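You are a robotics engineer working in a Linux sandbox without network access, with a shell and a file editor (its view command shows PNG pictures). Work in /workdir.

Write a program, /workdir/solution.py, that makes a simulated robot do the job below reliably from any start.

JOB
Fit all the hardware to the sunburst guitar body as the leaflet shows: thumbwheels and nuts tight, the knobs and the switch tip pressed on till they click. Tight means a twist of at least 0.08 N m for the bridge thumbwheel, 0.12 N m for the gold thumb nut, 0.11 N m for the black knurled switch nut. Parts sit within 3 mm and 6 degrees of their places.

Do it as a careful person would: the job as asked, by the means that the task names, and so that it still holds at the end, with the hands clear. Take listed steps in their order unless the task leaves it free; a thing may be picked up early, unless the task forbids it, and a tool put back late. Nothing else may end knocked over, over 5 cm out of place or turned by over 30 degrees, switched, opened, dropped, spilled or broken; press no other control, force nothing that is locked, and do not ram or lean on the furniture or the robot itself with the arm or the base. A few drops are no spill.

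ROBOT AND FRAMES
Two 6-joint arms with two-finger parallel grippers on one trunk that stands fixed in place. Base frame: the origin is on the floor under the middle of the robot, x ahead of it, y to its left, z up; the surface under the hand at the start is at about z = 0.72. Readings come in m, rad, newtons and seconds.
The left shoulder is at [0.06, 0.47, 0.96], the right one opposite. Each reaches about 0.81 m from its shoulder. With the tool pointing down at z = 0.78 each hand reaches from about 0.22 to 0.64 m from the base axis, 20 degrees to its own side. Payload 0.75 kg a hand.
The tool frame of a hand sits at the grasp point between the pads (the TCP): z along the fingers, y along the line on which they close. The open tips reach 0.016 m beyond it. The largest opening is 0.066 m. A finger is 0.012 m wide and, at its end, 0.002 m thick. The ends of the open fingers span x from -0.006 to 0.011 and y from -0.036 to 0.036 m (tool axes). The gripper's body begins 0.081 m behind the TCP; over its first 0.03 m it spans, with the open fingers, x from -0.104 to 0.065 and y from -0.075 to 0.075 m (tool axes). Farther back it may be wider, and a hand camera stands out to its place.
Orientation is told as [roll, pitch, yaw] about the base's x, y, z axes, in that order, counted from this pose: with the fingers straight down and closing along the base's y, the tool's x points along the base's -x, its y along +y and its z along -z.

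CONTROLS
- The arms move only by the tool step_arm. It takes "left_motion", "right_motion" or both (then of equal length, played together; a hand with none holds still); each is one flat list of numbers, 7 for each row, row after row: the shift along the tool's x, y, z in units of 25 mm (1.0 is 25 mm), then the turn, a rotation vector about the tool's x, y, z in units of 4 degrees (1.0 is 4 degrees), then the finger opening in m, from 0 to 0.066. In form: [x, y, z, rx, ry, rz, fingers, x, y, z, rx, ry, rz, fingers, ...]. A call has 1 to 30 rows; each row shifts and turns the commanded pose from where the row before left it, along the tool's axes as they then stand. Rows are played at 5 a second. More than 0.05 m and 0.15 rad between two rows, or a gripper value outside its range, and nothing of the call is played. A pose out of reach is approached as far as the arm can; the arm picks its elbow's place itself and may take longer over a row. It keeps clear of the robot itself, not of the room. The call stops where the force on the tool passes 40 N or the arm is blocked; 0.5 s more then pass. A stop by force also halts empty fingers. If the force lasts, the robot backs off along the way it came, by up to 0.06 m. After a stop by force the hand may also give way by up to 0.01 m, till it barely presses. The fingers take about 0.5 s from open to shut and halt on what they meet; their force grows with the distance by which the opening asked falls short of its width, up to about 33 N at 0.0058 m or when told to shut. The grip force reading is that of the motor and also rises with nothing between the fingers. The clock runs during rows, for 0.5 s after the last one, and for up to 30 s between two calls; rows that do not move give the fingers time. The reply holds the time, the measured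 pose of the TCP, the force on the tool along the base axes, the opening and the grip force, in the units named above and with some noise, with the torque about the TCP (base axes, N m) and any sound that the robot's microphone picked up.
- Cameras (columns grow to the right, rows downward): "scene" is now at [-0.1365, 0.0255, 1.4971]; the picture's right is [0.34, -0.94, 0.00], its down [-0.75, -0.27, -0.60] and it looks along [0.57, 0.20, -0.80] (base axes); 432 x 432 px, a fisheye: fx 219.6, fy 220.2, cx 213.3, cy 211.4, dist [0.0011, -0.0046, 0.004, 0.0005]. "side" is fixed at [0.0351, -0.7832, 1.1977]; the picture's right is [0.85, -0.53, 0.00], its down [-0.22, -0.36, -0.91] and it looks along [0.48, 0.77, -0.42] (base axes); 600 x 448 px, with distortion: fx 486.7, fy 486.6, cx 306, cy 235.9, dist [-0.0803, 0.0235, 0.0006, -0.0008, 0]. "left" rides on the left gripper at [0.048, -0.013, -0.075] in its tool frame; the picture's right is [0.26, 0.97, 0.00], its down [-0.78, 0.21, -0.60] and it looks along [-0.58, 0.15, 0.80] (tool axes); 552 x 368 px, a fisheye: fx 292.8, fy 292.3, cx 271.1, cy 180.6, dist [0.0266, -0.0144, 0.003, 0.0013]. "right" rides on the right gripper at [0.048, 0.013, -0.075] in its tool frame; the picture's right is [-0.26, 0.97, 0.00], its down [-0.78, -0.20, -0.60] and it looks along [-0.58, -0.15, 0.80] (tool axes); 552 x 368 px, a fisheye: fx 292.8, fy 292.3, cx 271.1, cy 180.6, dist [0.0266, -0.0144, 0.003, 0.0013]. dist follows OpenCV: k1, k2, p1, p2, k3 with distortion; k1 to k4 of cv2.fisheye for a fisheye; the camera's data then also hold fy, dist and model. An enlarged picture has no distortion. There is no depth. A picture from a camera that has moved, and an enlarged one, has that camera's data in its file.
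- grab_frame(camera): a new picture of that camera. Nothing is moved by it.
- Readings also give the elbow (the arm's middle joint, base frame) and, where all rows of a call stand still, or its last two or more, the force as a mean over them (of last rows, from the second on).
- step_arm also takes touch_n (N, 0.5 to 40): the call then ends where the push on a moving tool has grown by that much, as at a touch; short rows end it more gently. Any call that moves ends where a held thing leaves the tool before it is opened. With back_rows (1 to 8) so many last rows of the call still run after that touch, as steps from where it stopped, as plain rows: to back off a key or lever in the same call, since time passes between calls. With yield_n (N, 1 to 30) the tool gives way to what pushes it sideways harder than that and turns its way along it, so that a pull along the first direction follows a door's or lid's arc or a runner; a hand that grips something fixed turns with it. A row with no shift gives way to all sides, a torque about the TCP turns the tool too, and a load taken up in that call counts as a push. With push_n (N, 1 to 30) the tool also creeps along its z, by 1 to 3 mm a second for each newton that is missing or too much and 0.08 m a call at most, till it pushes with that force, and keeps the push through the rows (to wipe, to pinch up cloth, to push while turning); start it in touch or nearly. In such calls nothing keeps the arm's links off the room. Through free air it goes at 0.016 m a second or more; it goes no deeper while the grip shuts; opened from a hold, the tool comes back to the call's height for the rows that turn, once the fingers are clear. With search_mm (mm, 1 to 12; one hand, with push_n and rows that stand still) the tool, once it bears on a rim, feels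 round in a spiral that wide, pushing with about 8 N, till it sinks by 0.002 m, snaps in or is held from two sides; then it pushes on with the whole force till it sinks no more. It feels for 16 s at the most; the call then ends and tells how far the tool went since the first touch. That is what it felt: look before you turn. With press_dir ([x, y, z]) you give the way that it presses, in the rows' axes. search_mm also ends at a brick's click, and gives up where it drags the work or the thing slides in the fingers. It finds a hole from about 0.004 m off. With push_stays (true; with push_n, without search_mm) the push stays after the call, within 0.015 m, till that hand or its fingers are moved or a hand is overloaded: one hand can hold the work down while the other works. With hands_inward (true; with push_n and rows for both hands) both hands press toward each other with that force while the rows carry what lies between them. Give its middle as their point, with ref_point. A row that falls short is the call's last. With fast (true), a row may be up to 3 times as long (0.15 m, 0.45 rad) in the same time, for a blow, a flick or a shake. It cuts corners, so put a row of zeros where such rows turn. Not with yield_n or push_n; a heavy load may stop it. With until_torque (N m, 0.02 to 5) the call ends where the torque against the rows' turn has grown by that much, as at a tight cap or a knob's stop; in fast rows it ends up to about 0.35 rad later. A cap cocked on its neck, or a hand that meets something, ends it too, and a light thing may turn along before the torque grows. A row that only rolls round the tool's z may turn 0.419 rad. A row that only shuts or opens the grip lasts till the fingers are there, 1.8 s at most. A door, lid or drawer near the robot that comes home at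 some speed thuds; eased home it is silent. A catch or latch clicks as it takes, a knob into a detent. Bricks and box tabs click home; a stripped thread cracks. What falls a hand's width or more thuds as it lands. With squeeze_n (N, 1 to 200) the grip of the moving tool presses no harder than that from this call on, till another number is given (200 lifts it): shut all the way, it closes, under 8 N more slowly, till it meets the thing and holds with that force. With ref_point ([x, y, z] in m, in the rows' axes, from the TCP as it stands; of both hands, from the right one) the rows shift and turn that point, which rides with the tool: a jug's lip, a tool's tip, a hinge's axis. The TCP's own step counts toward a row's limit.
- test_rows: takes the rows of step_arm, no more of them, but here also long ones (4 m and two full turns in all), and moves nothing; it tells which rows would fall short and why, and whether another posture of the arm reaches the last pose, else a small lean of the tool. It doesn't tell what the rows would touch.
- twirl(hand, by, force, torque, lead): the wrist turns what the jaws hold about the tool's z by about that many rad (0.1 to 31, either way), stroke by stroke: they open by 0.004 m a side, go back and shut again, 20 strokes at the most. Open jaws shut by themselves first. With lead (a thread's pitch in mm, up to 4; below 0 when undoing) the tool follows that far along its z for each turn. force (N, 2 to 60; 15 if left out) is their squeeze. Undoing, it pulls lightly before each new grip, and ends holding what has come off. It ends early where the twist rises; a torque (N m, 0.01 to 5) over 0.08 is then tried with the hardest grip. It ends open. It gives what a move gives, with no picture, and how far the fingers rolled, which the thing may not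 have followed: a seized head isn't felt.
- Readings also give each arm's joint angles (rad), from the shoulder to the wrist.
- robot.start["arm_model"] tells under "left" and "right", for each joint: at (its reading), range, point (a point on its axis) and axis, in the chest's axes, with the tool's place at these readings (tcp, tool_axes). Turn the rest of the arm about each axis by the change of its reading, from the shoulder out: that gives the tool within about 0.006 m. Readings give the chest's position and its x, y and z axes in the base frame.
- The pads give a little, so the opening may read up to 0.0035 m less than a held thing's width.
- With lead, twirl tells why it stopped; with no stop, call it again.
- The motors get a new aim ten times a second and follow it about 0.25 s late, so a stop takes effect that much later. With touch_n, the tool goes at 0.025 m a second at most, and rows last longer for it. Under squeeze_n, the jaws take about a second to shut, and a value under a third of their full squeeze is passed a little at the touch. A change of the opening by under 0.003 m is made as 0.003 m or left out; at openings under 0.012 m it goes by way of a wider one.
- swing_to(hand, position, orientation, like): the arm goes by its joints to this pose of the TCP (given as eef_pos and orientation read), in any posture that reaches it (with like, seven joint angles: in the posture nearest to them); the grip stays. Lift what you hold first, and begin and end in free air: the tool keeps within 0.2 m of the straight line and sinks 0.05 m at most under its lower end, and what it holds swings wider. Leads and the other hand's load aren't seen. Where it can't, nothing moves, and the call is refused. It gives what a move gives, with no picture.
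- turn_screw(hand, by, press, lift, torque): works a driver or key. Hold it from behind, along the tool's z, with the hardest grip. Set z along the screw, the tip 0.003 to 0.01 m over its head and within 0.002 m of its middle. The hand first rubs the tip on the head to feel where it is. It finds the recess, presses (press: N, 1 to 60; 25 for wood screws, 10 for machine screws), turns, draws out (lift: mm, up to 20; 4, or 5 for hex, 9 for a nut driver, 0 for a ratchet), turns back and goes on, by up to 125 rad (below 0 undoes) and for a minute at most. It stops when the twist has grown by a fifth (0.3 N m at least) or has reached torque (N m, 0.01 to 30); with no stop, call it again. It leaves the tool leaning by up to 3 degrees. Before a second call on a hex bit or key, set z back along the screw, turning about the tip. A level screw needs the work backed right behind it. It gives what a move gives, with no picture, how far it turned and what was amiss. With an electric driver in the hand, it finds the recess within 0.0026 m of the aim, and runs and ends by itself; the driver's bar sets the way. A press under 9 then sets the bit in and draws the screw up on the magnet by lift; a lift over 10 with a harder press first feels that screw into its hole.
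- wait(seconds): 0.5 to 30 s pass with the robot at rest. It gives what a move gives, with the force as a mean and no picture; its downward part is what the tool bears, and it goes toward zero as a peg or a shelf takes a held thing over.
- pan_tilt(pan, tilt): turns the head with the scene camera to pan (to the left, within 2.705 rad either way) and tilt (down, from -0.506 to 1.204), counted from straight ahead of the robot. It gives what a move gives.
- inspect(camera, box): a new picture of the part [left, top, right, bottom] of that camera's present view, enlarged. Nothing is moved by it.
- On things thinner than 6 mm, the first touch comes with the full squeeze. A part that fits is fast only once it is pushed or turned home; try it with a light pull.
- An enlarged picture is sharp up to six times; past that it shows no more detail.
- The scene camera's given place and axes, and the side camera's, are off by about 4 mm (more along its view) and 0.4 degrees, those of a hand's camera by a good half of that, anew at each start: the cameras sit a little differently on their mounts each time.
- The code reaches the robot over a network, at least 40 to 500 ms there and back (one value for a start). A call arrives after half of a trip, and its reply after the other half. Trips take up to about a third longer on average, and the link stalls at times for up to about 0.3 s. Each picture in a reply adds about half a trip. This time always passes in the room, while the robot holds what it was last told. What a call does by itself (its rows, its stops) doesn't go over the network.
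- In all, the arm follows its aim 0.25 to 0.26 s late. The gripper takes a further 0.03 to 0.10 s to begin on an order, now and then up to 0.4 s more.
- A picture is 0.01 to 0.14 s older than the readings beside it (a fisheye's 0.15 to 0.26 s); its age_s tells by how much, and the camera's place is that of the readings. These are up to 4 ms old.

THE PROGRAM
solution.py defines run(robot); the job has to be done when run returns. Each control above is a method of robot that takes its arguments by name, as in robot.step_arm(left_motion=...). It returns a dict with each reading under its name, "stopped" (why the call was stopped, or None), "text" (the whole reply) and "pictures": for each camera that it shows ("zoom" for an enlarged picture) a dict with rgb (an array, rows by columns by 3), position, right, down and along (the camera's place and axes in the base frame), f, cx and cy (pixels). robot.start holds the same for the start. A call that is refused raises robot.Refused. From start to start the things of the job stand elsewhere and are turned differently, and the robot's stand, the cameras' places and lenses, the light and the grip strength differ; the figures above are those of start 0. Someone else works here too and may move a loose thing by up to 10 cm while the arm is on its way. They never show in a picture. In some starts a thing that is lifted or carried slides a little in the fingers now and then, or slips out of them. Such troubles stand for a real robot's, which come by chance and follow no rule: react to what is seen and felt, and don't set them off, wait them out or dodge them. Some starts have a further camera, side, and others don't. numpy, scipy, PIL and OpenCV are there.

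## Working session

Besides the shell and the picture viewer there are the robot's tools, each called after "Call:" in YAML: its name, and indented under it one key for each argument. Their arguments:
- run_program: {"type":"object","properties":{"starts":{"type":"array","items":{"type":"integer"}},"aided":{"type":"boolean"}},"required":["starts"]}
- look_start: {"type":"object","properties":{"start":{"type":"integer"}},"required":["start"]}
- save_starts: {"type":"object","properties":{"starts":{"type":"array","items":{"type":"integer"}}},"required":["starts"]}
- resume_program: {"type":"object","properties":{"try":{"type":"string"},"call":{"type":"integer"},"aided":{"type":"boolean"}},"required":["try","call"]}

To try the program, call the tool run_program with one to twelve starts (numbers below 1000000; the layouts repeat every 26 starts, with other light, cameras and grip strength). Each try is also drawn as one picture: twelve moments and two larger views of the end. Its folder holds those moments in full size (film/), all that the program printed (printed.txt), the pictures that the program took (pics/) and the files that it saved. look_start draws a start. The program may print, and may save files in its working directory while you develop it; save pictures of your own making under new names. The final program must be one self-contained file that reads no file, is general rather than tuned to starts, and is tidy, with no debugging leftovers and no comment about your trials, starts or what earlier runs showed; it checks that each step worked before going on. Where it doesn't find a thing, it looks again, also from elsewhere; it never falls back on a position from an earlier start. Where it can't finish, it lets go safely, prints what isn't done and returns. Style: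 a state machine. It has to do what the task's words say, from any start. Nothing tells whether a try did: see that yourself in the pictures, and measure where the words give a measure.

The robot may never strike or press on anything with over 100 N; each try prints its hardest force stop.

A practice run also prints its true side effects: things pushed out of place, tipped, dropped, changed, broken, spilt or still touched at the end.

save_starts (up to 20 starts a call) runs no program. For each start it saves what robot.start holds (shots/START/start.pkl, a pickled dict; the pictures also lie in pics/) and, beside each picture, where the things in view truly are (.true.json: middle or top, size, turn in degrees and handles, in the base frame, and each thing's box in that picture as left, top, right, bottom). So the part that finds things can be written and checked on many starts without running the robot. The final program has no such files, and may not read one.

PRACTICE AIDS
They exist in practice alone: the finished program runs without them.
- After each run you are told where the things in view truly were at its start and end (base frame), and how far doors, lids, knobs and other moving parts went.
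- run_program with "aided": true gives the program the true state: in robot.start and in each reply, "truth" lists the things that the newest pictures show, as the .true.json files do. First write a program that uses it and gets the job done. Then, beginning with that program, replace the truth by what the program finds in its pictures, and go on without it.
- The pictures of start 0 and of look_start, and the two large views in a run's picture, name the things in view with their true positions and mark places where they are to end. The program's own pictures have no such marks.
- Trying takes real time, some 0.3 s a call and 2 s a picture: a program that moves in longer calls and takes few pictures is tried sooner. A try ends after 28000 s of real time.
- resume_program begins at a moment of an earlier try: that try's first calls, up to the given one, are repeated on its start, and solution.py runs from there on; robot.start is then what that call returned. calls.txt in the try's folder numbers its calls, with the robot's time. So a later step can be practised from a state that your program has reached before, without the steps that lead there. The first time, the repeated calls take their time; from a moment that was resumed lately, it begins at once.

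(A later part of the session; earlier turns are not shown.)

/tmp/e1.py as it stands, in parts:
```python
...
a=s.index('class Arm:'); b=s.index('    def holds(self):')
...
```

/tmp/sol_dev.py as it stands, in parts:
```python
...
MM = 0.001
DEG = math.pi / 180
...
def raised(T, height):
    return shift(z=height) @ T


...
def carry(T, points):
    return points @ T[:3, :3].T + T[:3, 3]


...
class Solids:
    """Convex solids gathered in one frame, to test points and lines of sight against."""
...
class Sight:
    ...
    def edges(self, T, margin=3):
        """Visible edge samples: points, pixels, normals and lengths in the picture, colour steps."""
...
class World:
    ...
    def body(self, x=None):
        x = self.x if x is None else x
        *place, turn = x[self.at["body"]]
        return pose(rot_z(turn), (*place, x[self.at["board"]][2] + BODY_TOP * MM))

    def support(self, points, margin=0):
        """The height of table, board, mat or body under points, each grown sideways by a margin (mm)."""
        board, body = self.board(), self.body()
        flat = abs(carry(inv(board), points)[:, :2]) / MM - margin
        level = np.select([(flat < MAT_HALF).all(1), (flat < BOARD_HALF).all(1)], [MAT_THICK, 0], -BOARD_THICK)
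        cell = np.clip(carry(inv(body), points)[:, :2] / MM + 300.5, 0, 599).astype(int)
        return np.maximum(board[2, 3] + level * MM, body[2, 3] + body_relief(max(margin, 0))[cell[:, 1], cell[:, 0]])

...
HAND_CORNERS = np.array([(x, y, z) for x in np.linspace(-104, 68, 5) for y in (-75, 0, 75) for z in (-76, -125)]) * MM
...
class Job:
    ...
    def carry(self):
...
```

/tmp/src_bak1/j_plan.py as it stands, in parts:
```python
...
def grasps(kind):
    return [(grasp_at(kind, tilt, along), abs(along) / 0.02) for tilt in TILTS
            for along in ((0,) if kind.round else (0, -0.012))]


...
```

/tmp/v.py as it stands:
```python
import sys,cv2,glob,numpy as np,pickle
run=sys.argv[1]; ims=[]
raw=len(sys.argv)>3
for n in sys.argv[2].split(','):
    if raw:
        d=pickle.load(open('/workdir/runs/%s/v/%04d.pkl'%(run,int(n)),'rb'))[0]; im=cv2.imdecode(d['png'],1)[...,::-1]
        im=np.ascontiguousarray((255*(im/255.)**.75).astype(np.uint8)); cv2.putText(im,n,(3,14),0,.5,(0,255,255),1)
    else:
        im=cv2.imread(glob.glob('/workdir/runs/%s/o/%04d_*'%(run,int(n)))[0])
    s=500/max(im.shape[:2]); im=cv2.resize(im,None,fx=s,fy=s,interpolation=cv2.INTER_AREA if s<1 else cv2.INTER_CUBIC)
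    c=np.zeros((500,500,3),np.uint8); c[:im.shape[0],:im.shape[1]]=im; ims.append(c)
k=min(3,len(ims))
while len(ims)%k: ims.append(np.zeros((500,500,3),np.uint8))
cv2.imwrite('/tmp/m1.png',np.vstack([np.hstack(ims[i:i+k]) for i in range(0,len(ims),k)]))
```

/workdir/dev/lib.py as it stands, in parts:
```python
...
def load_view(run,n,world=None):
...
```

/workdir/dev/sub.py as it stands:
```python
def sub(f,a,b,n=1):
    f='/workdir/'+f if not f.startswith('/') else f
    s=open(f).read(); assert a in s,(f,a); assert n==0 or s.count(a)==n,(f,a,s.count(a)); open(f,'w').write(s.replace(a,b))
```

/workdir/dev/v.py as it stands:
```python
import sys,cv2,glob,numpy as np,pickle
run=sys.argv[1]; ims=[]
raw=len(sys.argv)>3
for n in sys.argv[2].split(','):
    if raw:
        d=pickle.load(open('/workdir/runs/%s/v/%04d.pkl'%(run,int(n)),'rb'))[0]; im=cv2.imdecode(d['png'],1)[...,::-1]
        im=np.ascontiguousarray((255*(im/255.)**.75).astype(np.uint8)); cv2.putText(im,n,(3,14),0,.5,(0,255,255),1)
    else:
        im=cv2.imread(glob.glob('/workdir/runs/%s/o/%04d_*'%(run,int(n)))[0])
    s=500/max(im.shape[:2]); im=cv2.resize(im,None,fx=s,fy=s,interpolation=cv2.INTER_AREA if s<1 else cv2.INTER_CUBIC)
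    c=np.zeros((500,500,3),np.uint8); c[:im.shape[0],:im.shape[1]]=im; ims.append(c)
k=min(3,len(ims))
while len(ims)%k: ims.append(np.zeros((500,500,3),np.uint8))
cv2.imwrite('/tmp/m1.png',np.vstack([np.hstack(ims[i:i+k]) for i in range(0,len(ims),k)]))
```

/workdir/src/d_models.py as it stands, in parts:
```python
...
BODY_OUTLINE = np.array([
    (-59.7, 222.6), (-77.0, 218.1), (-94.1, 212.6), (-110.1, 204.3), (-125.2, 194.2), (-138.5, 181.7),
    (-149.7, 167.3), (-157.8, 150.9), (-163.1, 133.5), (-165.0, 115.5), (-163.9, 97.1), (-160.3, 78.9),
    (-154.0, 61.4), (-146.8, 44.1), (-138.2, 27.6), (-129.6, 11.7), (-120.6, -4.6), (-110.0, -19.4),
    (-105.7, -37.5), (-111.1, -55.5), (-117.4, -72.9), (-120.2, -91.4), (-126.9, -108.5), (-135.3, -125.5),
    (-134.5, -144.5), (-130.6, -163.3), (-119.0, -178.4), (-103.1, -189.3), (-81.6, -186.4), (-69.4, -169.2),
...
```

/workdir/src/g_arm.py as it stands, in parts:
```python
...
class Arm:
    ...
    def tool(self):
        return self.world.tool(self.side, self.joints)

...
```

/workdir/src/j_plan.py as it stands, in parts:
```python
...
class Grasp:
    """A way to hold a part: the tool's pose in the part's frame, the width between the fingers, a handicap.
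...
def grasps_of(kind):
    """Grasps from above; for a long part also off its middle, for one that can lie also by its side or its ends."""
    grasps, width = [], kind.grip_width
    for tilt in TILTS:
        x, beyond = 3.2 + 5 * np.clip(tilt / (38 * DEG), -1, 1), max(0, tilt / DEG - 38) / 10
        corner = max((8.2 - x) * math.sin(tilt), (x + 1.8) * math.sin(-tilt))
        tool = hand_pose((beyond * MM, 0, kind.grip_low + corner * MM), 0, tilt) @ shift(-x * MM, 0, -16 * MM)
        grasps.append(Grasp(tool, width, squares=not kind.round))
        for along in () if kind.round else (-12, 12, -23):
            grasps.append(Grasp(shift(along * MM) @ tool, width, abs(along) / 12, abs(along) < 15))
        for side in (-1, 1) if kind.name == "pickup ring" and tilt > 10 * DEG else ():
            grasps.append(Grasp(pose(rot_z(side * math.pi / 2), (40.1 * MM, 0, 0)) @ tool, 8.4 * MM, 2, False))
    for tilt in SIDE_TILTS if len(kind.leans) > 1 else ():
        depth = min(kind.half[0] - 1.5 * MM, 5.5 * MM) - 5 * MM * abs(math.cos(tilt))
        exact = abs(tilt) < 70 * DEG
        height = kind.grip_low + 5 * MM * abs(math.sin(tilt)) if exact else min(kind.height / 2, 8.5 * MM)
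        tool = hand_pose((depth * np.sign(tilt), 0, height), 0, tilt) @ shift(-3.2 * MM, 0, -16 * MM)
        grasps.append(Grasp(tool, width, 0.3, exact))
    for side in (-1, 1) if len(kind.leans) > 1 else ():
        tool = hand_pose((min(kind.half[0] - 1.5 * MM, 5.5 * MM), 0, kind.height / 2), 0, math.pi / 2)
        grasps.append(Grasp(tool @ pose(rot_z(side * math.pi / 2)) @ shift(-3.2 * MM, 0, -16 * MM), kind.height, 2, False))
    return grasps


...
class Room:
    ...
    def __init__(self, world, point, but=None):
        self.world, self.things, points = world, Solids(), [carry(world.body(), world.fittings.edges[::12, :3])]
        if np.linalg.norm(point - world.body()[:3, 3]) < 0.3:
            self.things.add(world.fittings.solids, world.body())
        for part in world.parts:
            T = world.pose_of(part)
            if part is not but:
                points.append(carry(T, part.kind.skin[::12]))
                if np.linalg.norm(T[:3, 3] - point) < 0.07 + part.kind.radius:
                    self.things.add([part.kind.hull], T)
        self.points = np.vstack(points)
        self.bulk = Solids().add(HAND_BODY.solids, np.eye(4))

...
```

View /workdir/runs/024_start56/film.png

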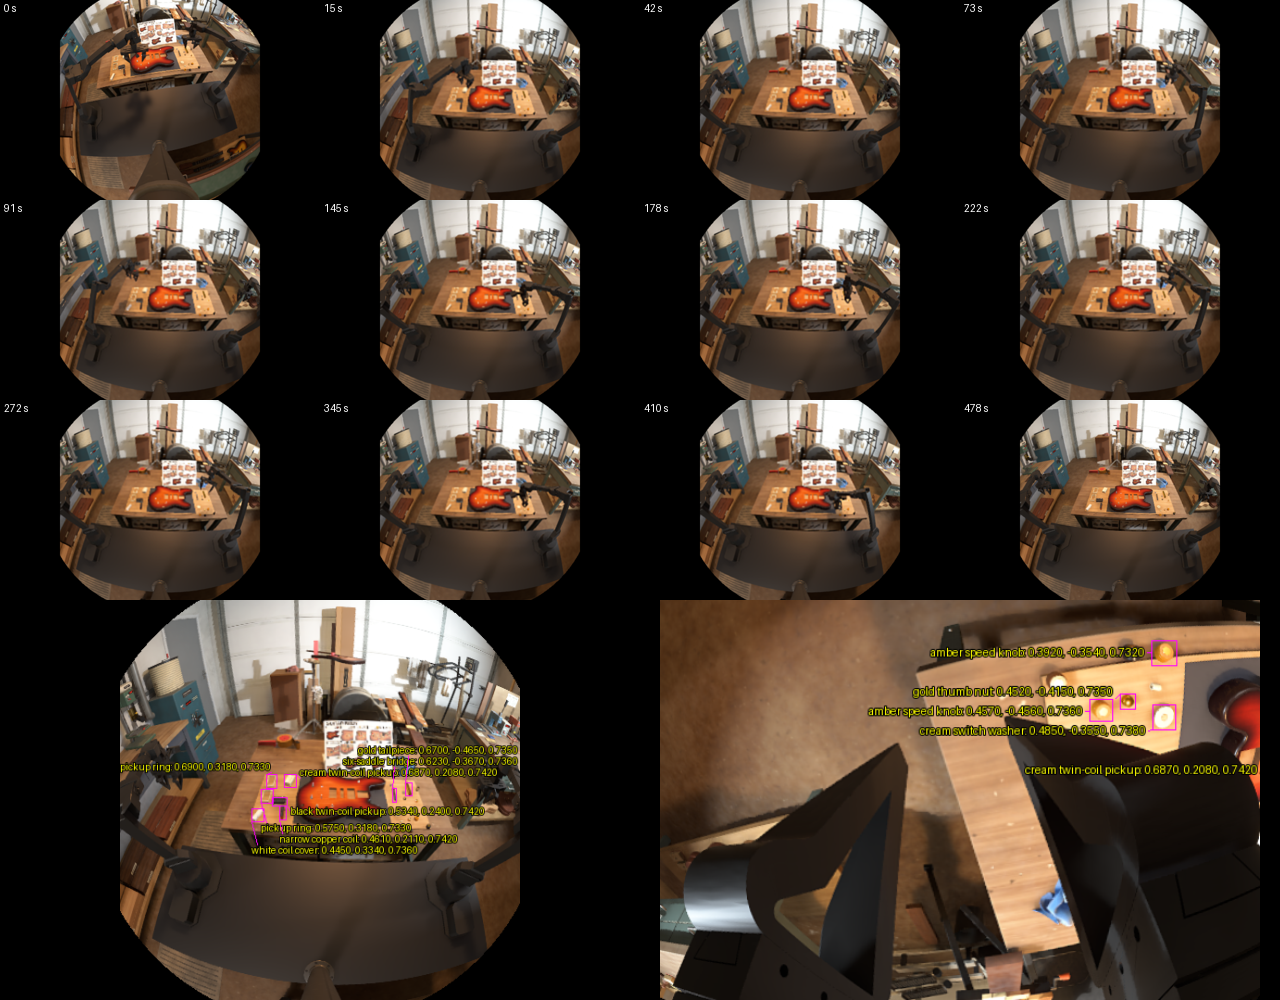

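```bash
cd /workdir && cat dev/lib.py | head -60; cat dev/plan.py; sed -n 140,268p src/f_world.py
```

```text
import sys,os; sys.path.insert(0,'/workdir/dev')
os.environ['OPENBLAS_NUM_THREADS']='1'
import build
open('/tmp/sol_dev.py','w').write(build.source()); exec(compile(build.source(),'/tmp/sol_dev.py','exec'))
import glob
from PIL import Image
_log[0]=sys.stdout
START=pickle.load(open('/workdir/shots/0/start.pkl','rb'))
def sheet(ims,out='/tmp/m1.png',cols=3,w=None):
    if w: ims=[cv2.resize(i,(w,i.shape[0]*w//i.shape[1]),interpolation=cv2.INTER_AREA) for i in ims]
    H=max(i.shape[0] for i in ims); W=max(i.shape[1] for i in ims); M=np.zeros((H*((len(ims)+cols-1)//cols),W*cols,3),np.uint8)
    for k,i in enumerate(ims): M[k//cols*H:k//cols*H+i.shape[0],k%cols*W:k%cols*W+i.shape[1]]=i
    Image.fromarray(M).save(out)
def load_view(run,n,world=None):
    d,x,cov,mount,balance,parts,tag=pickle.load(open(f'/workdir/runs/{run}/v/{n:04d}.pkl','rb'))
    w=world or World(START); w.x,w.cov,w.mount=x,cov,mount
    v=View.__new__(View); v.__dict__.update(d); v.rgb=cv2.imdecode(d['png'],1); del v.png; v.maps={}; v.tag=tag
    v.smooth=cv2.GaussianBlur(v.rgb.astype(np.float32),(0,0),.8)
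    if 'Part' in globals():
        w.parts=[]
        for p in parts:
            q=Part.__new__(Part); q.__dict__.update(p); q.kind=KINDS[p['kind']]; w.parts.append(q)
        w.joints=d.get('all_joints',{}); w.tracked=w.parts[d['tracked']] if d.get('tracked') is not None else None
    return v,w
def tags(run):
    out={}
    for l in open(f'/workdir/runs/{run}/log.txt'):
        if l.startswith('TAG'):
            a=l.replace('[',' ').replace(']',' ').split(); out.setdefault(a[2],[]).append((int(a[1]),np.array(a[3:6],float)*MM))
    return out
def crop(v,w,p,r,size=330,gamma=.75):
    c=carry(inv(w.eye(v)),p); u=v.project(c); k=size/2/(r/c[2]*v.focus[0]); M=np.array([[k,0,size/2-k*u[0]],[0,k,size/2-k*u[1]]])
    return (255*(cv2.warpAffine(v.rgb,M,(size,size),flags=cv2.INTER_CUBIC)/255.)**gamma).astype(np.uint8),M
exec(open('/workdir/dev/lib.py').read())
import json,time
from multiprocessing import Pool
SEL=pickle.load(open('/tmp/sel.pkl','rb'))
class FakeRobot:
    start=START
def one(run):
    job=Job.__new__(Job); w=World(START); n=tags(run)['tile'][-1][0]; x=load_view(run,n+1)[1].x
    for name in ('board','body'): w.x[w.at[name]]=x[w.at[name]]
    arms=[Arm(FakeRobot,w,s) for s in SIDES]; w.parts=[Part(KINDS[k],'board',T,None) for k,T in SEL[run]]; out=[]; t0=time.time()
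    for step in STEPS:
        parts=w.loose(step.kind)
        if not parts: out.append(step.kind.name+':missing'); continue
        part=parts[0]; txt=step.kind.name[:7]+':'
        for k in range(5):
            r=Route(w,arms,part,step); h=r.first_hold()
            if not h: txt+='NONE'; break
            txt+='%s%d%s(%.0f)'%(h.arm.side[0].upper(),math.acos(-h.grasp.tool[2,2])/DEG+.5,'s' if h.skew else '' if h.grasp.exact else 'i',r.cost)
            way=r.next_stop(h.arm,h.grasp)
            if not way: txt+='NOWAY'; break
            stop,h2=way
            if stop.step:
                if step.pitch: txt+='/%d'%((h2.bearings[0]-h2.bearings[1])/DEG+.5)
                break
            txt+='>' if stop.parent=='body' else '>b'; part.parent,part.local=stop.parent,h2.pose
        else: txt+='LOOP'
        out.append(txt); part.fitted,part.parent,part.local=True,'body',step.place(step.final)
    print(run,np.round(w.body()[:2,3],3),'%.0fs'%(time.time()-t0),' '.join(out),flush=True)
if __name__=='__main__':
    np.set_printoptions(precision=3)
    Pool(2).map(one,[r for r in SEL if len(sys.argv)<2 or r.split('start')[1] in sys.argv[1:]],1)
        on_body = lambda x: self.seen_from(view, "body", x)
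        standing = Solids().add(self.fittings.solids, body, 1 * MM)
        bulk = Solids().add(self.body_solids, body, 6 * MM)
        sights = [Sight(view, self.body_shape, on_body, screens.joined(standing), 0.3 * MM),
                  Sight(view, self.board_shape, lambda x: self.seen_from(view, "board", x),
                        screens.joined(bulk), 0.6 * MM)]
        if view.focus[0] > 2500 * inv(body)[2, 3]:
            sights.append(Sight(view, self.fittings, on_body, screens, 0.1 * MM))
        if self.hardware.solids:
            screens = self.screens(view, parts=self.loose()).add(self.fittings.solids + self.body_solids, body, 0.3 * MM)
            sights.append(Sight(view, self.hardware, on_body, screens, 0.3 * MM))
        lengths = np.array([sight.edges(sight.place(self.x))[3].sum() for sight in sights])
        return [sights[i] for i in np.argsort(-lengths * (1, 1, 2, 2)[:len(sights)]) if lengths[i] > 60]

    def part_sight(self, view):
        part = self.tracked
        screens = self.screens(view, but=part)
        if part.parent != "board":
            body = self.seen_from(view, "body")
            screens.add(self.fittings.solids + self.body_solids, body, 0.3 * MM)
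        place = lambda x: self.seen_from(view, part.parent, x) @ part.local @ nudge(x[self.at["part"]])
        return Sight(view, part.kind.shape, place, screens)

    def doubt(self, sight, cov):
        """By how many pixels a sight's edges may lie off where they are expected."""
        points = sight.edges(sight.place(self.x))[0]
        if len(points) < 4:
            return 0.0
        D = sight.motion(self.x, np.flatnonzero(np.diag(cov)))
        cov, worst = D @ cov @ D.T, 0.0
        for point in points[::1 + len(points) // 5]:
            across = np.cross(np.eye(3), unit(point))
            rows = across @ np.hstack([np.eye(3), np.cross(np.eye(3), point).T])
            worst = max(worst, math.sqrt(np.trace(rows @ cov @ rows.T)) / np.linalg.norm(point))
        return worst * sight.view.focus[0]

    def fit(self, sights, cov):
        """The state that lays the sights' edges on their pictures; the first one leads the search."""
        doubt = self.doubt(sights[0], cov)
        start = search(sights[0], self.x, cov, 0.6) if doubt > 5 else None
        x, cov = refine(sights, self.x, cov, start, (12, 7, 4) if doubt > 5 else (8, 4))
        note_update(self, sights, doubt, x)  #D
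        return x, cov

    def accept(self, x, cov):
        if self.tracked:
            self.tracked.local = self.tracked.local @ nudge(x[self.at["part"]])
        x[self.at["part"]] = 0
        self.x, self.cov = x, cov

    def update(self, sights):
        """Takes in those sights that are borne out; tells whether any is."""
        while sights:
            estimate = self.fit(sights, self.cov)
            good = [sight for sight in sights if sight.match >= 0.33]
            if len(good) == len(sights):
                self.accept(*estimate)
                return True
            sights = good or sights[1:]
        return False

    def follow(self, sight, jumps):
        """Takes in a sight of the tracked part, allowing for ever larger jumps until it fits well."""
        best, block = (0.0, None), self.at["part"]
        for rank, jump in enumerate(jumps):
            cov = self.cov.copy()
            cov[block, block] += self.tracked.kind.visible(jump)
            estimate = self.fit([sight], cov)
            if sight.match - 0.05 * rank > best[0]:
                best = sight.match - 0.05 * rank, estimate
            if best[0] > 0.6:
                break
        sight.match = best[0]
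        self.tracked.quality = sight.quality(best[1][0]) if best[1] else 0.0
        if best[0] > 0.36:
            self.accept(*best[1])
        return best[0] > 0.36

    def find_body(self, sight):
        """Looks for the body farther and farther from where it was; tells whether it is found."""
        block = self.at["body"]
        starts = [(0, 0, 3), (0, 0, 12)] + [(x, y, 22) for x in (0, -55, 55) for y in (0, -55, 55)]
        for x, y, doubt in starts:
            mean, cov = self.x.copy(), self.cov.copy()
            mean[block] += x * MM, y * MM, 0
            cov[block, block] += np.diag([doubt * MM, doubt * MM, 0.4 * doubt * DEG]) ** 2
            estimate = refine([sight], mean, cov, search(sight, mean, cov), (12, 7, 4))
            if sight.match > 0.5 and sight.length > 400:
                trace("BODY moved", (estimate[0] - self.x)[block] * 1e3, sight.match)  #D
                self.accept(*estimate)
                return True
        trace("BODY not found")  #D
        return False

    def take_in(self, view, jumps=()):
        """Updates from what is fixed in a view, then, given jumps, from the tracked part.

        Tells whether that part is seen or, without jumps, whether the body is not missing.
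        """
        self.balance_colours(view)
        sights = self.fixed_sights(view)
        self.update(sights)
        missed = [s for s in sights if s.shape is self.body_shape and view.fisheye and s.length > 600 and s.match < 0.4]
        borne_out = any(s.match > 0.5 and s.length > 150 for s in sights if s.shape in (self.fittings, self.hardware))
        seen = not missed or borne_out or self.find_body(missed[0])
        if jumps:
            sights.append(self.part_sight(view))
            seen = self.follow(sights[-1], jumps)
        show(sights, self.x, self.tracked.kind.name if self.tracked else "")  #D
        return seen

    def balance_colours(self, view):
        """Undoes a picture's own white balance: by the board's wood, or else by the camera's last wide picture."""
        uv = (np.indices((16, 16)).reshape(2, -1).T + 0.5) / 16 * view.size
        rays, board = view.rays(uv), self.seen_from(view, "board")
        points = rays * (board[:3, 3] @ board[:3, 2] / np.minimum(rays @ board[:3, 2], -1e-3))[:, None]
        x, y = abs(carry(inv(board), points)[:, :2].T) / MM
        screens = self.screens(view).add(self.body_solids, self.seen_from(view, "body"), 5 * MM)
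        wood = (x < BOARD_HALF[0] - 5) & (MAT_HALF[1] + 5 < y) & (y < BOARD_HALF[1] - 5) & ~screens.hide(points)
        wide = self.wide[view.camera]
        if wood.sum() > (8 if view.fisheye else 30):
            view.tint(WOOD_RGB / np.maximum(np.median(sample(view.rgb, uv[wood]), 0), 10))
        elif not view.fisheye:
            view.tint((sample(wide.smooth, wide.project(rays)).mean(0) + 1) / (sample(view.rgb, uv).mean(0) + 1))
        if view.fisheye:
            self.wide[view.camera] = view

    def finger_sight(self, view):
        return Sight(view, fingers_shape(view.gap / MM), lambda x: inv(self.lens(view.camera, x)), None, 0.15 * MM)
```

```bash
cd /workdir && cat > /tmp/c.py <<'E'
exec(open('/workdir/dev/lib.py').read())
v,w=load_view('024_start56',36)
T=w.tool('right',v.joints); print(T[:3,3]*1e3, T[:3,:3].round(2)*100, w.body()[:3,3]*1e3)
T=raised(T,-0.0175)
g=np.mgrid[-104:69:4,-75:76:5,-125:-75:7].reshape(3,-1).T*MM
P=carry(T,g); h=P[:,2]-w.support(P,1); i=h.argmin(); print('dense',h.min()*1e3,g[i]*1e3)
P=carry(T,HAND_CORNERS); h=P[:,2]-w.support(P,1); i=h.argmin(); print('corners',h.min()*1e3,HAND_CORNERS[i]*1e3)
g=np.mgrid[30:110:4,-40:41:5,-130:-50:5].reshape(3,-1).T*MM
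P=carry(T,g); h=P[:,2]-w.support(P,1)
for x in range(30,110,8):
    print(x,[ (z,int(h[(abs(g[:,0]/MM-x)<.1)&(abs(g[:,2]/MM-z)<.1)].min()*1e3)) for z in (-130,-110,-90,-70,-55)])
E
python3 /tmp/c.py; grep -n "^FINGER" -A6 src/d_models.py; grep -n "def body_relief" -B1 -A12 src/*.py
```

```text
[ 439.6 -358.9  776.8] [[ 15.  98. -15.]
 [ 70. -21. -68.]
 [-70.  -1. -72.]] [574.2 -70.9 772.8]
dense -6.575087713053263 [ 68.  10. -76.]
corners 28.588025286762964 [  68.    0. -125.]
30 [(-130, 58), (-110, 86), (-90, 72), (-70, 58), (-55, 47)]
38 [(-130, 52), (-110, 38), (-90, 66), (-70, 52), (-55, 41)]
46 [(-130, 47), (-110, 32), (-90, 61), (-70, 46), (-55, 36)]
54 [(-130, 41), (-110, 27), (-90, 55), (-70, 41), (-55, 30)]
62 [(-130, 36), (-110, 21), (-90, 7), (-70, 35), (-55, 25)]
70 [(-130, 30), (-110, 16), (-90, 1), (-70, 30), (-55, 19)]
78 [(-130, 24), (-110, 10), (-90, -3), (-70, -17), (-55, 13)]
86 [(-130, 19), (-110, 5), (-90, -9), (-70, -23), (-55, 8)]
94 [(-130, 13), (-110, 0), (-90, -14), (-70, -29), (-55, -39)]
102 [(-130, 8), (-110, -6), (-90, -20), (-70, -34), (-55, -45)]
221:FINGER = ((16.0, -1.8, 8.2, -0.07, 1.6), (-24.0, -16.0, 16.0, 3.9, 19.7), (-42.0, -23.0, 30.0, 5.7, 27.0))
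222-
223-
224-@functools.lru_cache(maxsize=80)
225-def fingers_shape(gap):
226-    """Both fingers in the tool's axes, their tips a gap apart."""
227-    shape = Shape(step=1.0)
src/d_models.py-96-@functools.lru_cache(maxsize=None)
src/d_models.py:97:def body_relief(margin):
src/d_models.py-98-    """Heights of the body on a grid of 1 mm with the origin at (300, 300), grown sideways by a margin."""
src/d_models.py-99-    relief = np.full((600, 600), -2 * BODY_TOP, np.float32)
src/d_models.py-100-    cv2.fillPoly(relief, [np.int32(BODY_OUTLINE + 300.5)], 0)
src/d_models.py-101-    for x, y, half_x, half_y in CAVITIES:
src/d_models.py-102-        cv2.fillPoly(relief, [np.int32(box_core(half_x, half_y, (x, y)) + 300.5)], -CAVITY_DEPTH)
src/d_models.py-103-    return cv2.dilate(relief, np.ones((2 * margin + 1,) * 2, np.uint8)) * MM
src/d_models.py-104-
src/d_models.py-105-
src/d_models.py-106-def fittings_shape():
src/d_models.py-107-    """What stands on the bare body: posts, studs, pot shafts and the switch."""
src/d_models.py-108-    shape = Shape(step=1.0)
src/d_models.py-109-    for at in POSTS:
```

```bash
cd /workdir && python3 dev/v.py 024_start36 88,90,92 raw; cp /tmp/m1.png /tmp/a.png;  python3 dev/v.py 024_start36 88,90,92; cp /tmp/m1.png /tmp/b.png; python3 dev/v.py 024_start39 72,74,76 raw; python3 -c "
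import cv2,numpy as np
cv2.imwrite('/tmp/m1.png',np.vstack([cv2.imread(f) for f in('/tmp/a.png','/tmp/b.png','/tmp/m1.png')]))"
```

```text
(no output)
```

View /tmp/m1.png

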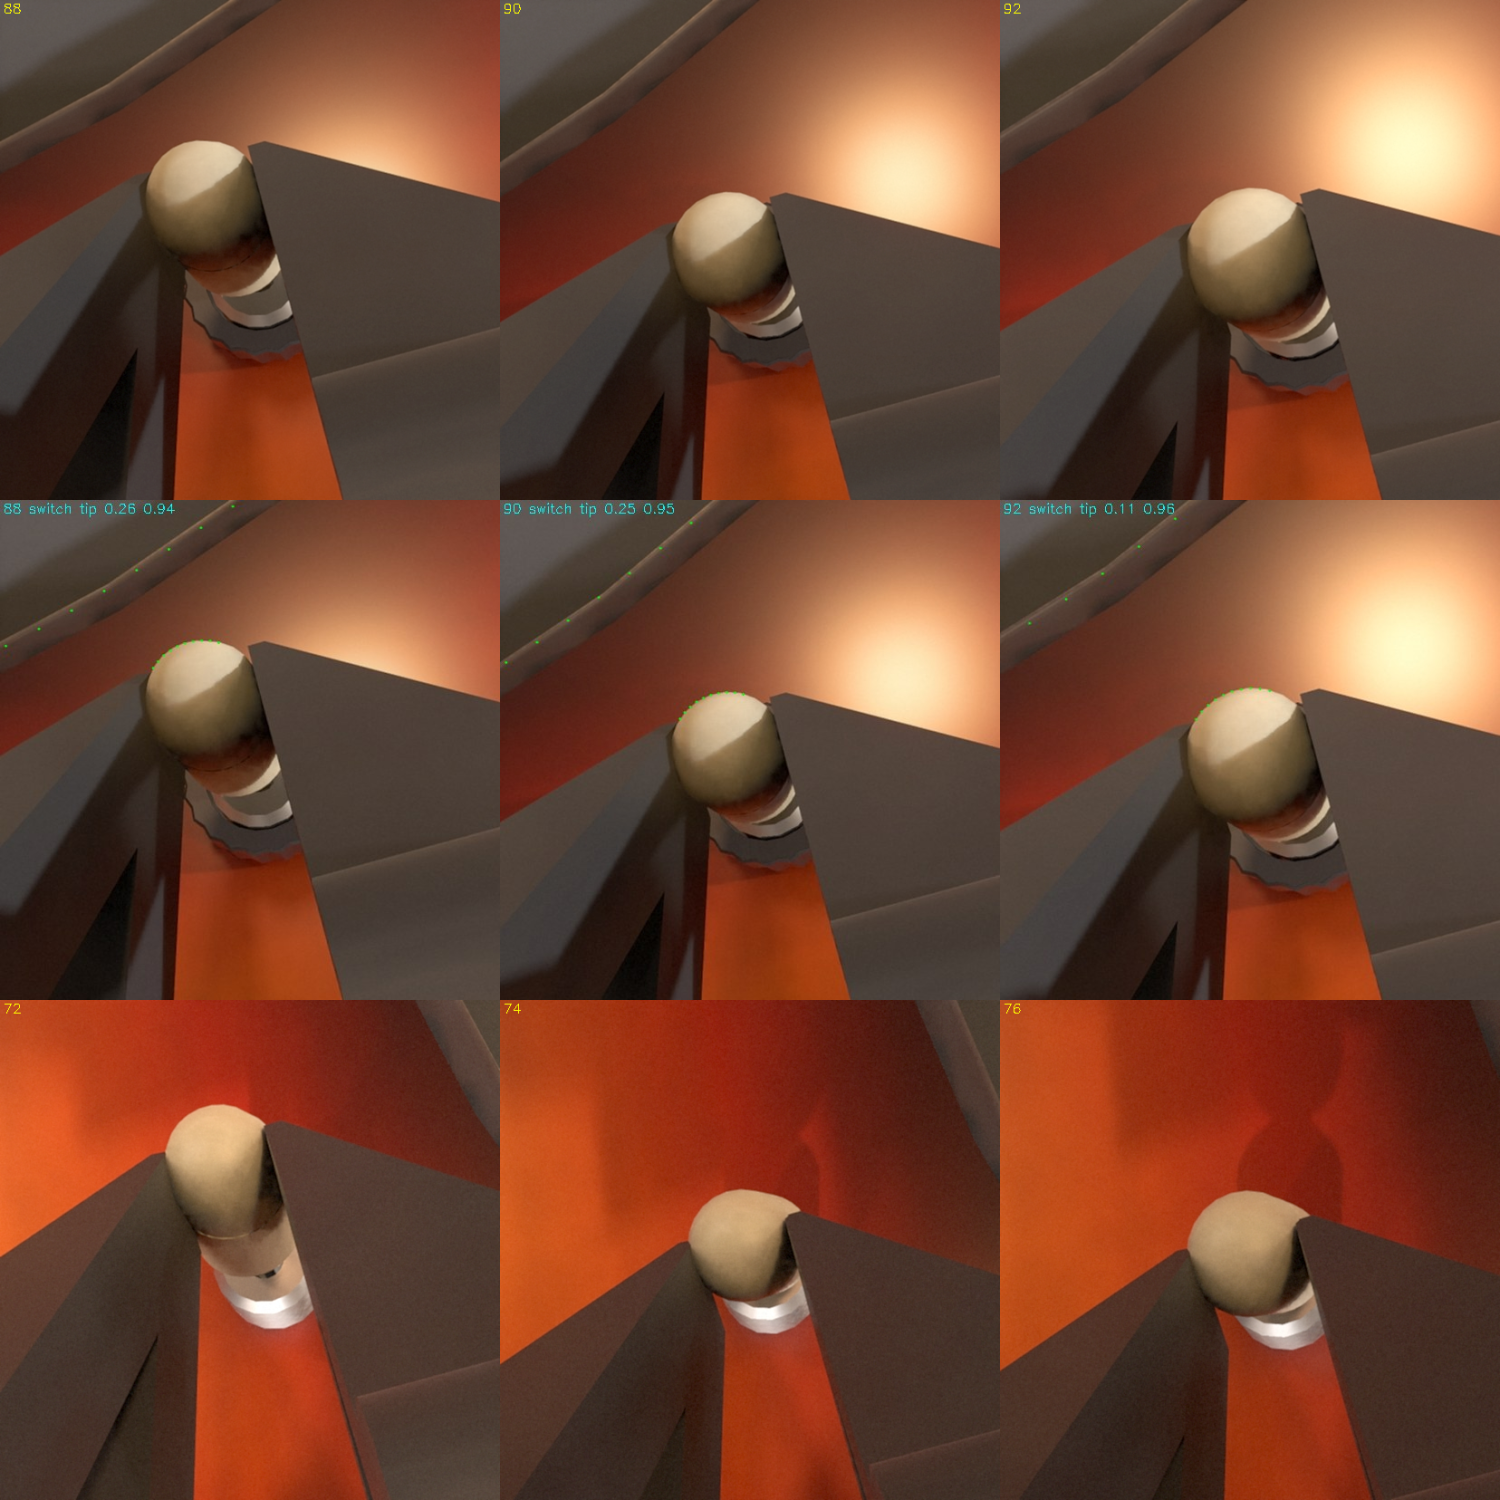

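```bash
cd /workdir && sed -n 236,297p src/d_models.py; grep -n "BODY_OUTLINE" src/*.py | head; cat dev/sub.py; cat src/i_survey.py
```

```text
                shape.line(tip[i], root[i], normals[i - 1], normals[i], contrast=(0, 0, 1))
                shape.line(tip[i], tip[(i + 1) % 4], normals[i], UP, contrast=(0, 0, 1))
    return shape


class Kind:
    """A kind of part: its size, where the fingers take it, and the leans (degrees) in which it can lie."""

    def __init__(self, name, shape, half_x, half_y, height, grip_low, grip_width=None, leans=()):
        self.name, self.shape, self.leans = name, shape, np.array((0, *leans)) * DEG
        self.round = half_x == half_y
        self.half, self.height = np.array([half_x, half_y]) * MM, height * MM
        self.grip_low, self.grip_width = grip_low * MM, (grip_width or 2 * half_y) * MM
        self.middle = np.array([0, 0, self.height / 2])
        self.radius = math.hypot(half_x, height / 2) * MM
        bounds = Shape()
        bounds.solid(*((ROUND, half_x + 0.1) if self.round else (box_core(half_x, half_y), 0)), 0, height)
        self.hull = bounds.solids[0]
        rim = polygon_core(half_x, 12) if self.round else box_core(half_x, half_y)
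        self.corners = np.vstack([np.c_[rim, np.full(len(rim), z)] for z in (0, height)]) * MM
        edges = shape.edges[::2]
        a, b, rounded = edges[:, 6:9], edges[:, 9:12], edges[:, 12:13]
        skin = [edges[:, :3] + rounded * out for out in (a, b, unit(a + b))]
        self.skin = np.unique(np.vstack([*skin, np.zeros(3)]).round(4), axis=0)
        self.colour = np.bincount(shape.patches[:, 7].astype(int), shape.patches[:, 6]).argmax()

    def visible(self, cov):
        """A covariance of the part's pose without the spin, if that does not show."""
        keep = np.r_[np.ones(5), not self.round]
        return cov * np.outer(keep, keep)

    def unusual(self, leaning):
        """A handicap for a lean: the slenderer a part, the likelier it lies on its side."""
        odds = 0.12 * math.log(1.3 * self.half[0] * 2 / self.height)
        return max(0.0, odds if leaning > 0.8 else 0.05 if leaning > 0.2 else -3 * odds)


KINDS = {kind.name: kind for kind in (
    Kind("pickup ring", ring_shape(), 44.3, 23.4, 8.3, 1.8),
    Kind("cream pickup", twin_shape(CREAM), 35, 19, 26.7, 19.5),
    Kind("black pickup", twin_shape(DARK), 35, 19, 26.7, 19.5),
    Kind("tailpiece", tailpiece_shape(), 52, 9.5, 12, 2.5),
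    Kind("coil cover", cover_shape(), 35.8, 10.65, 13.7, 4),
    Kind("copper coil", coil_shape(), 33, 7.8, 26, 18),
    Kind("bridge", bridge_shape(), 45, 7, 14, 2),
    Kind("washer", ring_nut_shape(17, 1.6, 5.9, CREAM, CREAM), 17, 17, 1.6, 0.3),
    Kind("black knob", knob_shape(DARK), 11.9, 11.9, 15.2, 3, leans=(90, 180)),
    Kind("amber knob", knob_shape(AMBER), 11.9, 11.9, 15.2, 3, leans=(90, 180)),
    Kind("jack", jack_shape(), 11, 11, 28, 21.2, 15, leans=(77.5, 180)),
    Kind("thumb nut", cap_nut_shape(), 7.9, 7.9, 12, 2, leans=(90, 180)),
    Kind("switch nut", ring_nut_shape(8.15, 6, 5.8, DARK, DARK), 8.15, 8.15, 6, 1.3, leans=(90,)),
    Kind("thumbwheel", ring_nut_shape(9.05, 6.1, 2.8, None, STEEL), 9.05, 9.05, 6.1, 1.3, leans=(90,)),
    Kind("switch tip", tip_shape(), 5, 5, 17, 3, leans=(90,)))}
COUNTS = {name: 1 + (name in ("pickup ring", "black knob", "amber knob", "thumb nut", "thumbwheel")) for name in KINDS}


class Part:
    """A piece of hardware. Its pose is kept in the frame of what bears it: board, body or a hand."""

    def __init__(self, kind, parent, local, find):
        self.kind, self.parent, self.local, self.find = kind, parent, local, find
        self.fitted, self.quality = False, 0.0
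src/d_models.py:23:BODY_OUTLINE = np.array([
src/d_models.py:54:    return np.array([cv2.pointPolygonTest(np.float32(BODY_OUTLINE), (float(x), float(y)), True) for x, y in points])
src/d_models.py:73:    ring = BODY_OUTLINE
src/d_models.py:92:        shape.solid(hull_core(np.vstack([BODY_OUTLINE[a:b] for a, b in spans])), 0, MAT_THICK - BODY_TOP, -0.5)
src/d_models.py:100:    cv2.fillPoly(relief, [np.int32(BODY_OUTLINE + 300.5)], 0)
def sub(f,a,b,n=1):
    f='/workdir/'+f if not f.startswith('/') else f
    s=open(f).read(); assert a in s,(f,a); assert n==0 or s.count(a)==n,(f,a,s.count(a)); open(f,'w').write(s.replace(a,b))


# ---------------------------------------------------------------- looking

def zoom_box(world, camera, eye, points, least=92, margin=1.15):
    """A square of a camera's picture that holds the points."""
    wide = world.wide[camera]
    uv = wide.project(carry(inv(eye), np.array(points)))
    low, high = uv.min(0), uv.max(0)
    side = int(np.clip(margin * (high - low).max(), least, wide.size.min()))
    corner = np.clip((low + high - side) / 2, 0, wide.size - side).astype(int)
    return [int(v) for v in (*corner, *(corner + side))]


def ball(centre, radius):
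    return centre + radius * np.vstack([np.eye(3), -np.eye(3)])


class Head:
    def __init__(self, robot, world):
        self.robot, self.world = robot, world
        self.read = world.wide["scene"].read

    def turn_to(self, point):
        away = point - self.read[:3, 3]
        pan, tilt = math.atan2(away[1], away[0]), math.atan2(-away[2], math.hypot(*away[:2]))
        self.robot.pan_tilt(pan=float(pan), tilt=float(min(tilt, 1.2)))
        self.world.loosen("head", [0.3 * MM] * 3 + [0.15 * DEG] * 3)
        return self.picture()

    def picture(self, points=None):
        if points is None:
            reply = self.robot.grab_frame(camera="scene")
        else:
            reply = self.robot.inspect(camera="scene", box=zoom_box(self.world, "scene", self.read, points, 72, 1.0))
        view = self.world.view(next(iter(reply["pictures"].values())), "scene")
        self.read = view.read
        keep_picture(view, self.world)  #D
        return view


def viewpoint(arm, point, distance, turn=0.0, tilt=0.0):
    """A pose in reach whose camera sees a point ahead of the fingers."""
    T = hand_pose(point, arm.bearing(point) + turn, tilt)
    T[:3, 3] -= T[:3, :3] @ (arm.world.mount[arm.side][:3, 3] + distance * unit(np.array([-0.3, 0, 1])))
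    while arm.chain.stretch(T) > 0.57:
        T[:2, 3] += 0.01 * unit(arm.chain.shoulder[:2] - T[:2, 3])
    return T


def park_pose(arm):
    return hand_pose((0.33, math.copysign(0.62, arm.chain.shoulder[1]), 1.03), 0.0)


def calibrate(arm):
    """Learns an arm's joint offsets and its camera's mount from the fingers and the body."""
    world, own = arm.world, math.copysign(1, arm.chain.shoulder[1])
    seen, views = 0, []
    for place, distance, turn, tilt in (((0, 0.07), 0.34, 0, 0), ((-0.02, 0.05), 0.27, 70, -10),
                                        ((0, 0.0), 0.24, -20, 28), ((-0.03, 0.1), 0.27, -80, -10),
                                        ((-0.05, 0.07), 0.25, 140, -20)):
        point = carry(world.body(), np.array([place[0], own * place[1], 0]))
        arm.play(arm.sweep(viewpoint(arm, point, distance, own * turn * DEG, tilt * DEG)), rest=1)
        seen += world.take_in(arm.picture())
        if not views:
            views.append(arm.picture([156, 50, 396, 290]))
            sights = [world.finger_sight(views[0])]
            world.update(sights)
            show(sights, world.x, "fingers")  #D
    trace(arm.side, "offsets", world.offsets(arm.side) / DEG, "mount", world.lens(arm.side)[:3, 3] / MM, world.x[world.at[arm.side, "mount"]] * 1e3, "board", world.x[world.at["board"]] * 1e3, "body", world.x[world.at["body"]] * 1e3)  #D
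    return seen >= 3
```

```bash
cd /workdir && cp -r src /tmp/src_bak6 && python3 - <<'E'
exec(open('/workdir/dev/sub.py').read())
sub('src/j_plan.py','''        self.world, self.things, points = world, Solids(), [carry(world.body(), world.fittings.edges[::12, :3])]
''','''        self.world, self.things = world, Solids()
        points = [carry(world.body(), np.vstack([world.fittings.edges[::12, :3], BODY_RIM]))]
''')
sub('src/j_plan.py','''        exact = abs(tilt) < 70 * DEG
        height = kind.grip_low + 5 * MM * abs(math.sin(tilt)) if exact else min(kind.height / 2, 8.5 * MM)
''','''        exact = abs(tilt) < 70 * DEG and not kind.slender
        height = kind.grip_low + 5 * MM * abs(math.sin(tilt)) if abs(tilt) < 70 * DEG else min(kind.height / 2, 8.5 * MM)
''')
sub('src/j_plan.py','''        grasps.append(Grasp(tool, width, squares=not kind.round))
''','''        grasps.append(Grasp(tool, width, exact=tilt > -15 * DEG or not kind.slender, squares=not kind.round))
''')
sub('src/d_models.py','''        self.round = half_x == half_y
''','''        self.round, self.slender = half_x == half_y, height > 3 * half_x
''')
E
sed -n 20,36p src/d_models.py; sed -n 50,56p src/d_models.py; python3 - <<'E'
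exec(open('/workdir/dev/lib.py').read().replace("import build","import build"))
print(len(BODY_OUTLINE), np.percentile(np.linalg.norm(np.diff(BODY_OUTLINE,axis=0),axis=1),[10,50,90,100]))
E
```

```text
BOARD_HALF, MAT_HALF, BOARD_THICK, MAT_THICK = (175, 450), (165, 235), 9, 2
NEAR_EDGE, TABLE_HALF, LEAFLET_FOOT = 0.2, 0.225, 0.205
BODY_TOP, BODY_OFFSET, PEG_HEIGHT = 44.7, (0, 6), 8
BODY_OUTLINE = np.array([
    (-59.7, 222.6), (-77.0, 218.1), (-94.1, 212.6), (-110.1, 204.3), (-125.2, 194.2), (-138.5, 181.7),
    (-149.7, 167.3), (-157.8, 150.9), (-163.1, 133.5), (-165.0, 115.5), (-163.9, 97.1), (-160.3, 78.9),
    (-154.0, 61.4), (-146.8, 44.1), (-138.2, 27.6), (-129.6, 11.7), (-120.6, -4.6), (-110.0, -19.4),
    (-105.7, -37.5), (-111.1, -55.5), (-117.4, -72.9), (-120.2, -91.4), (-126.9, -108.5), (-135.3, -125.5),
    (-134.5, -144.5), (-130.6, -163.3), (-119.0, -178.4), (-103.1, -189.3), (-81.6, -186.4), (-69.4, -169.2),
    (-61.8, -151.3), (-55.2, -136.4), (-43.7, -128.7), (-28.5, -141.0), (-9.4, -146.0), (9.0, -145.3),
    (27.0, -145.8), (45.1, -143.0), (59.7, -150.3), (69.7, -166.8), (75.2, -184.5), (79.4, -201.9),
    (83.9, -219.5), (90.0, -235.3), (110.5, -245.8), (127.5, -230.2), (135.6, -211.6), (139.6, -192.9),
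    (140.9, -174.1), (140.0, -155.3), (137.1, -136.9), (132.0, -119.1), (125.4, -101.8), (119.0, -84.7),
    (113.4, -67.1), (110.6, -49.2), (112.7, -32.0), (117.9, -15.5), (125.4, 0.5), (133.9, 16.6),
    (142.5, 33.0), (150.5, 50.0), (157.5, 67.6), (162.6, 86.0), (165.6, 104.9), (166.1, 124.1),
    (163.8, 143.0), (156.8, 161.9), (140.4, 170.0), (124.7, 165.6), (106.0, 161.7), (86.3, 164.8),
    (69.9, 174.6), (55.9, 186.8), (42.6, 199.2), (28.2, 211.1), (11.9, 219.9), (-5.7, 224.1),
    return hull if cv2.contourArea(np.float32(hull), True) > 0 else hull[::-1]


def depth_in_body(points):
    return np.array([cv2.pointPolygonTest(np.float32(BODY_OUTLINE), (float(x), float(y)), True) for x, y in points])


80 [17.8 18.5 19.6 23.1]
```

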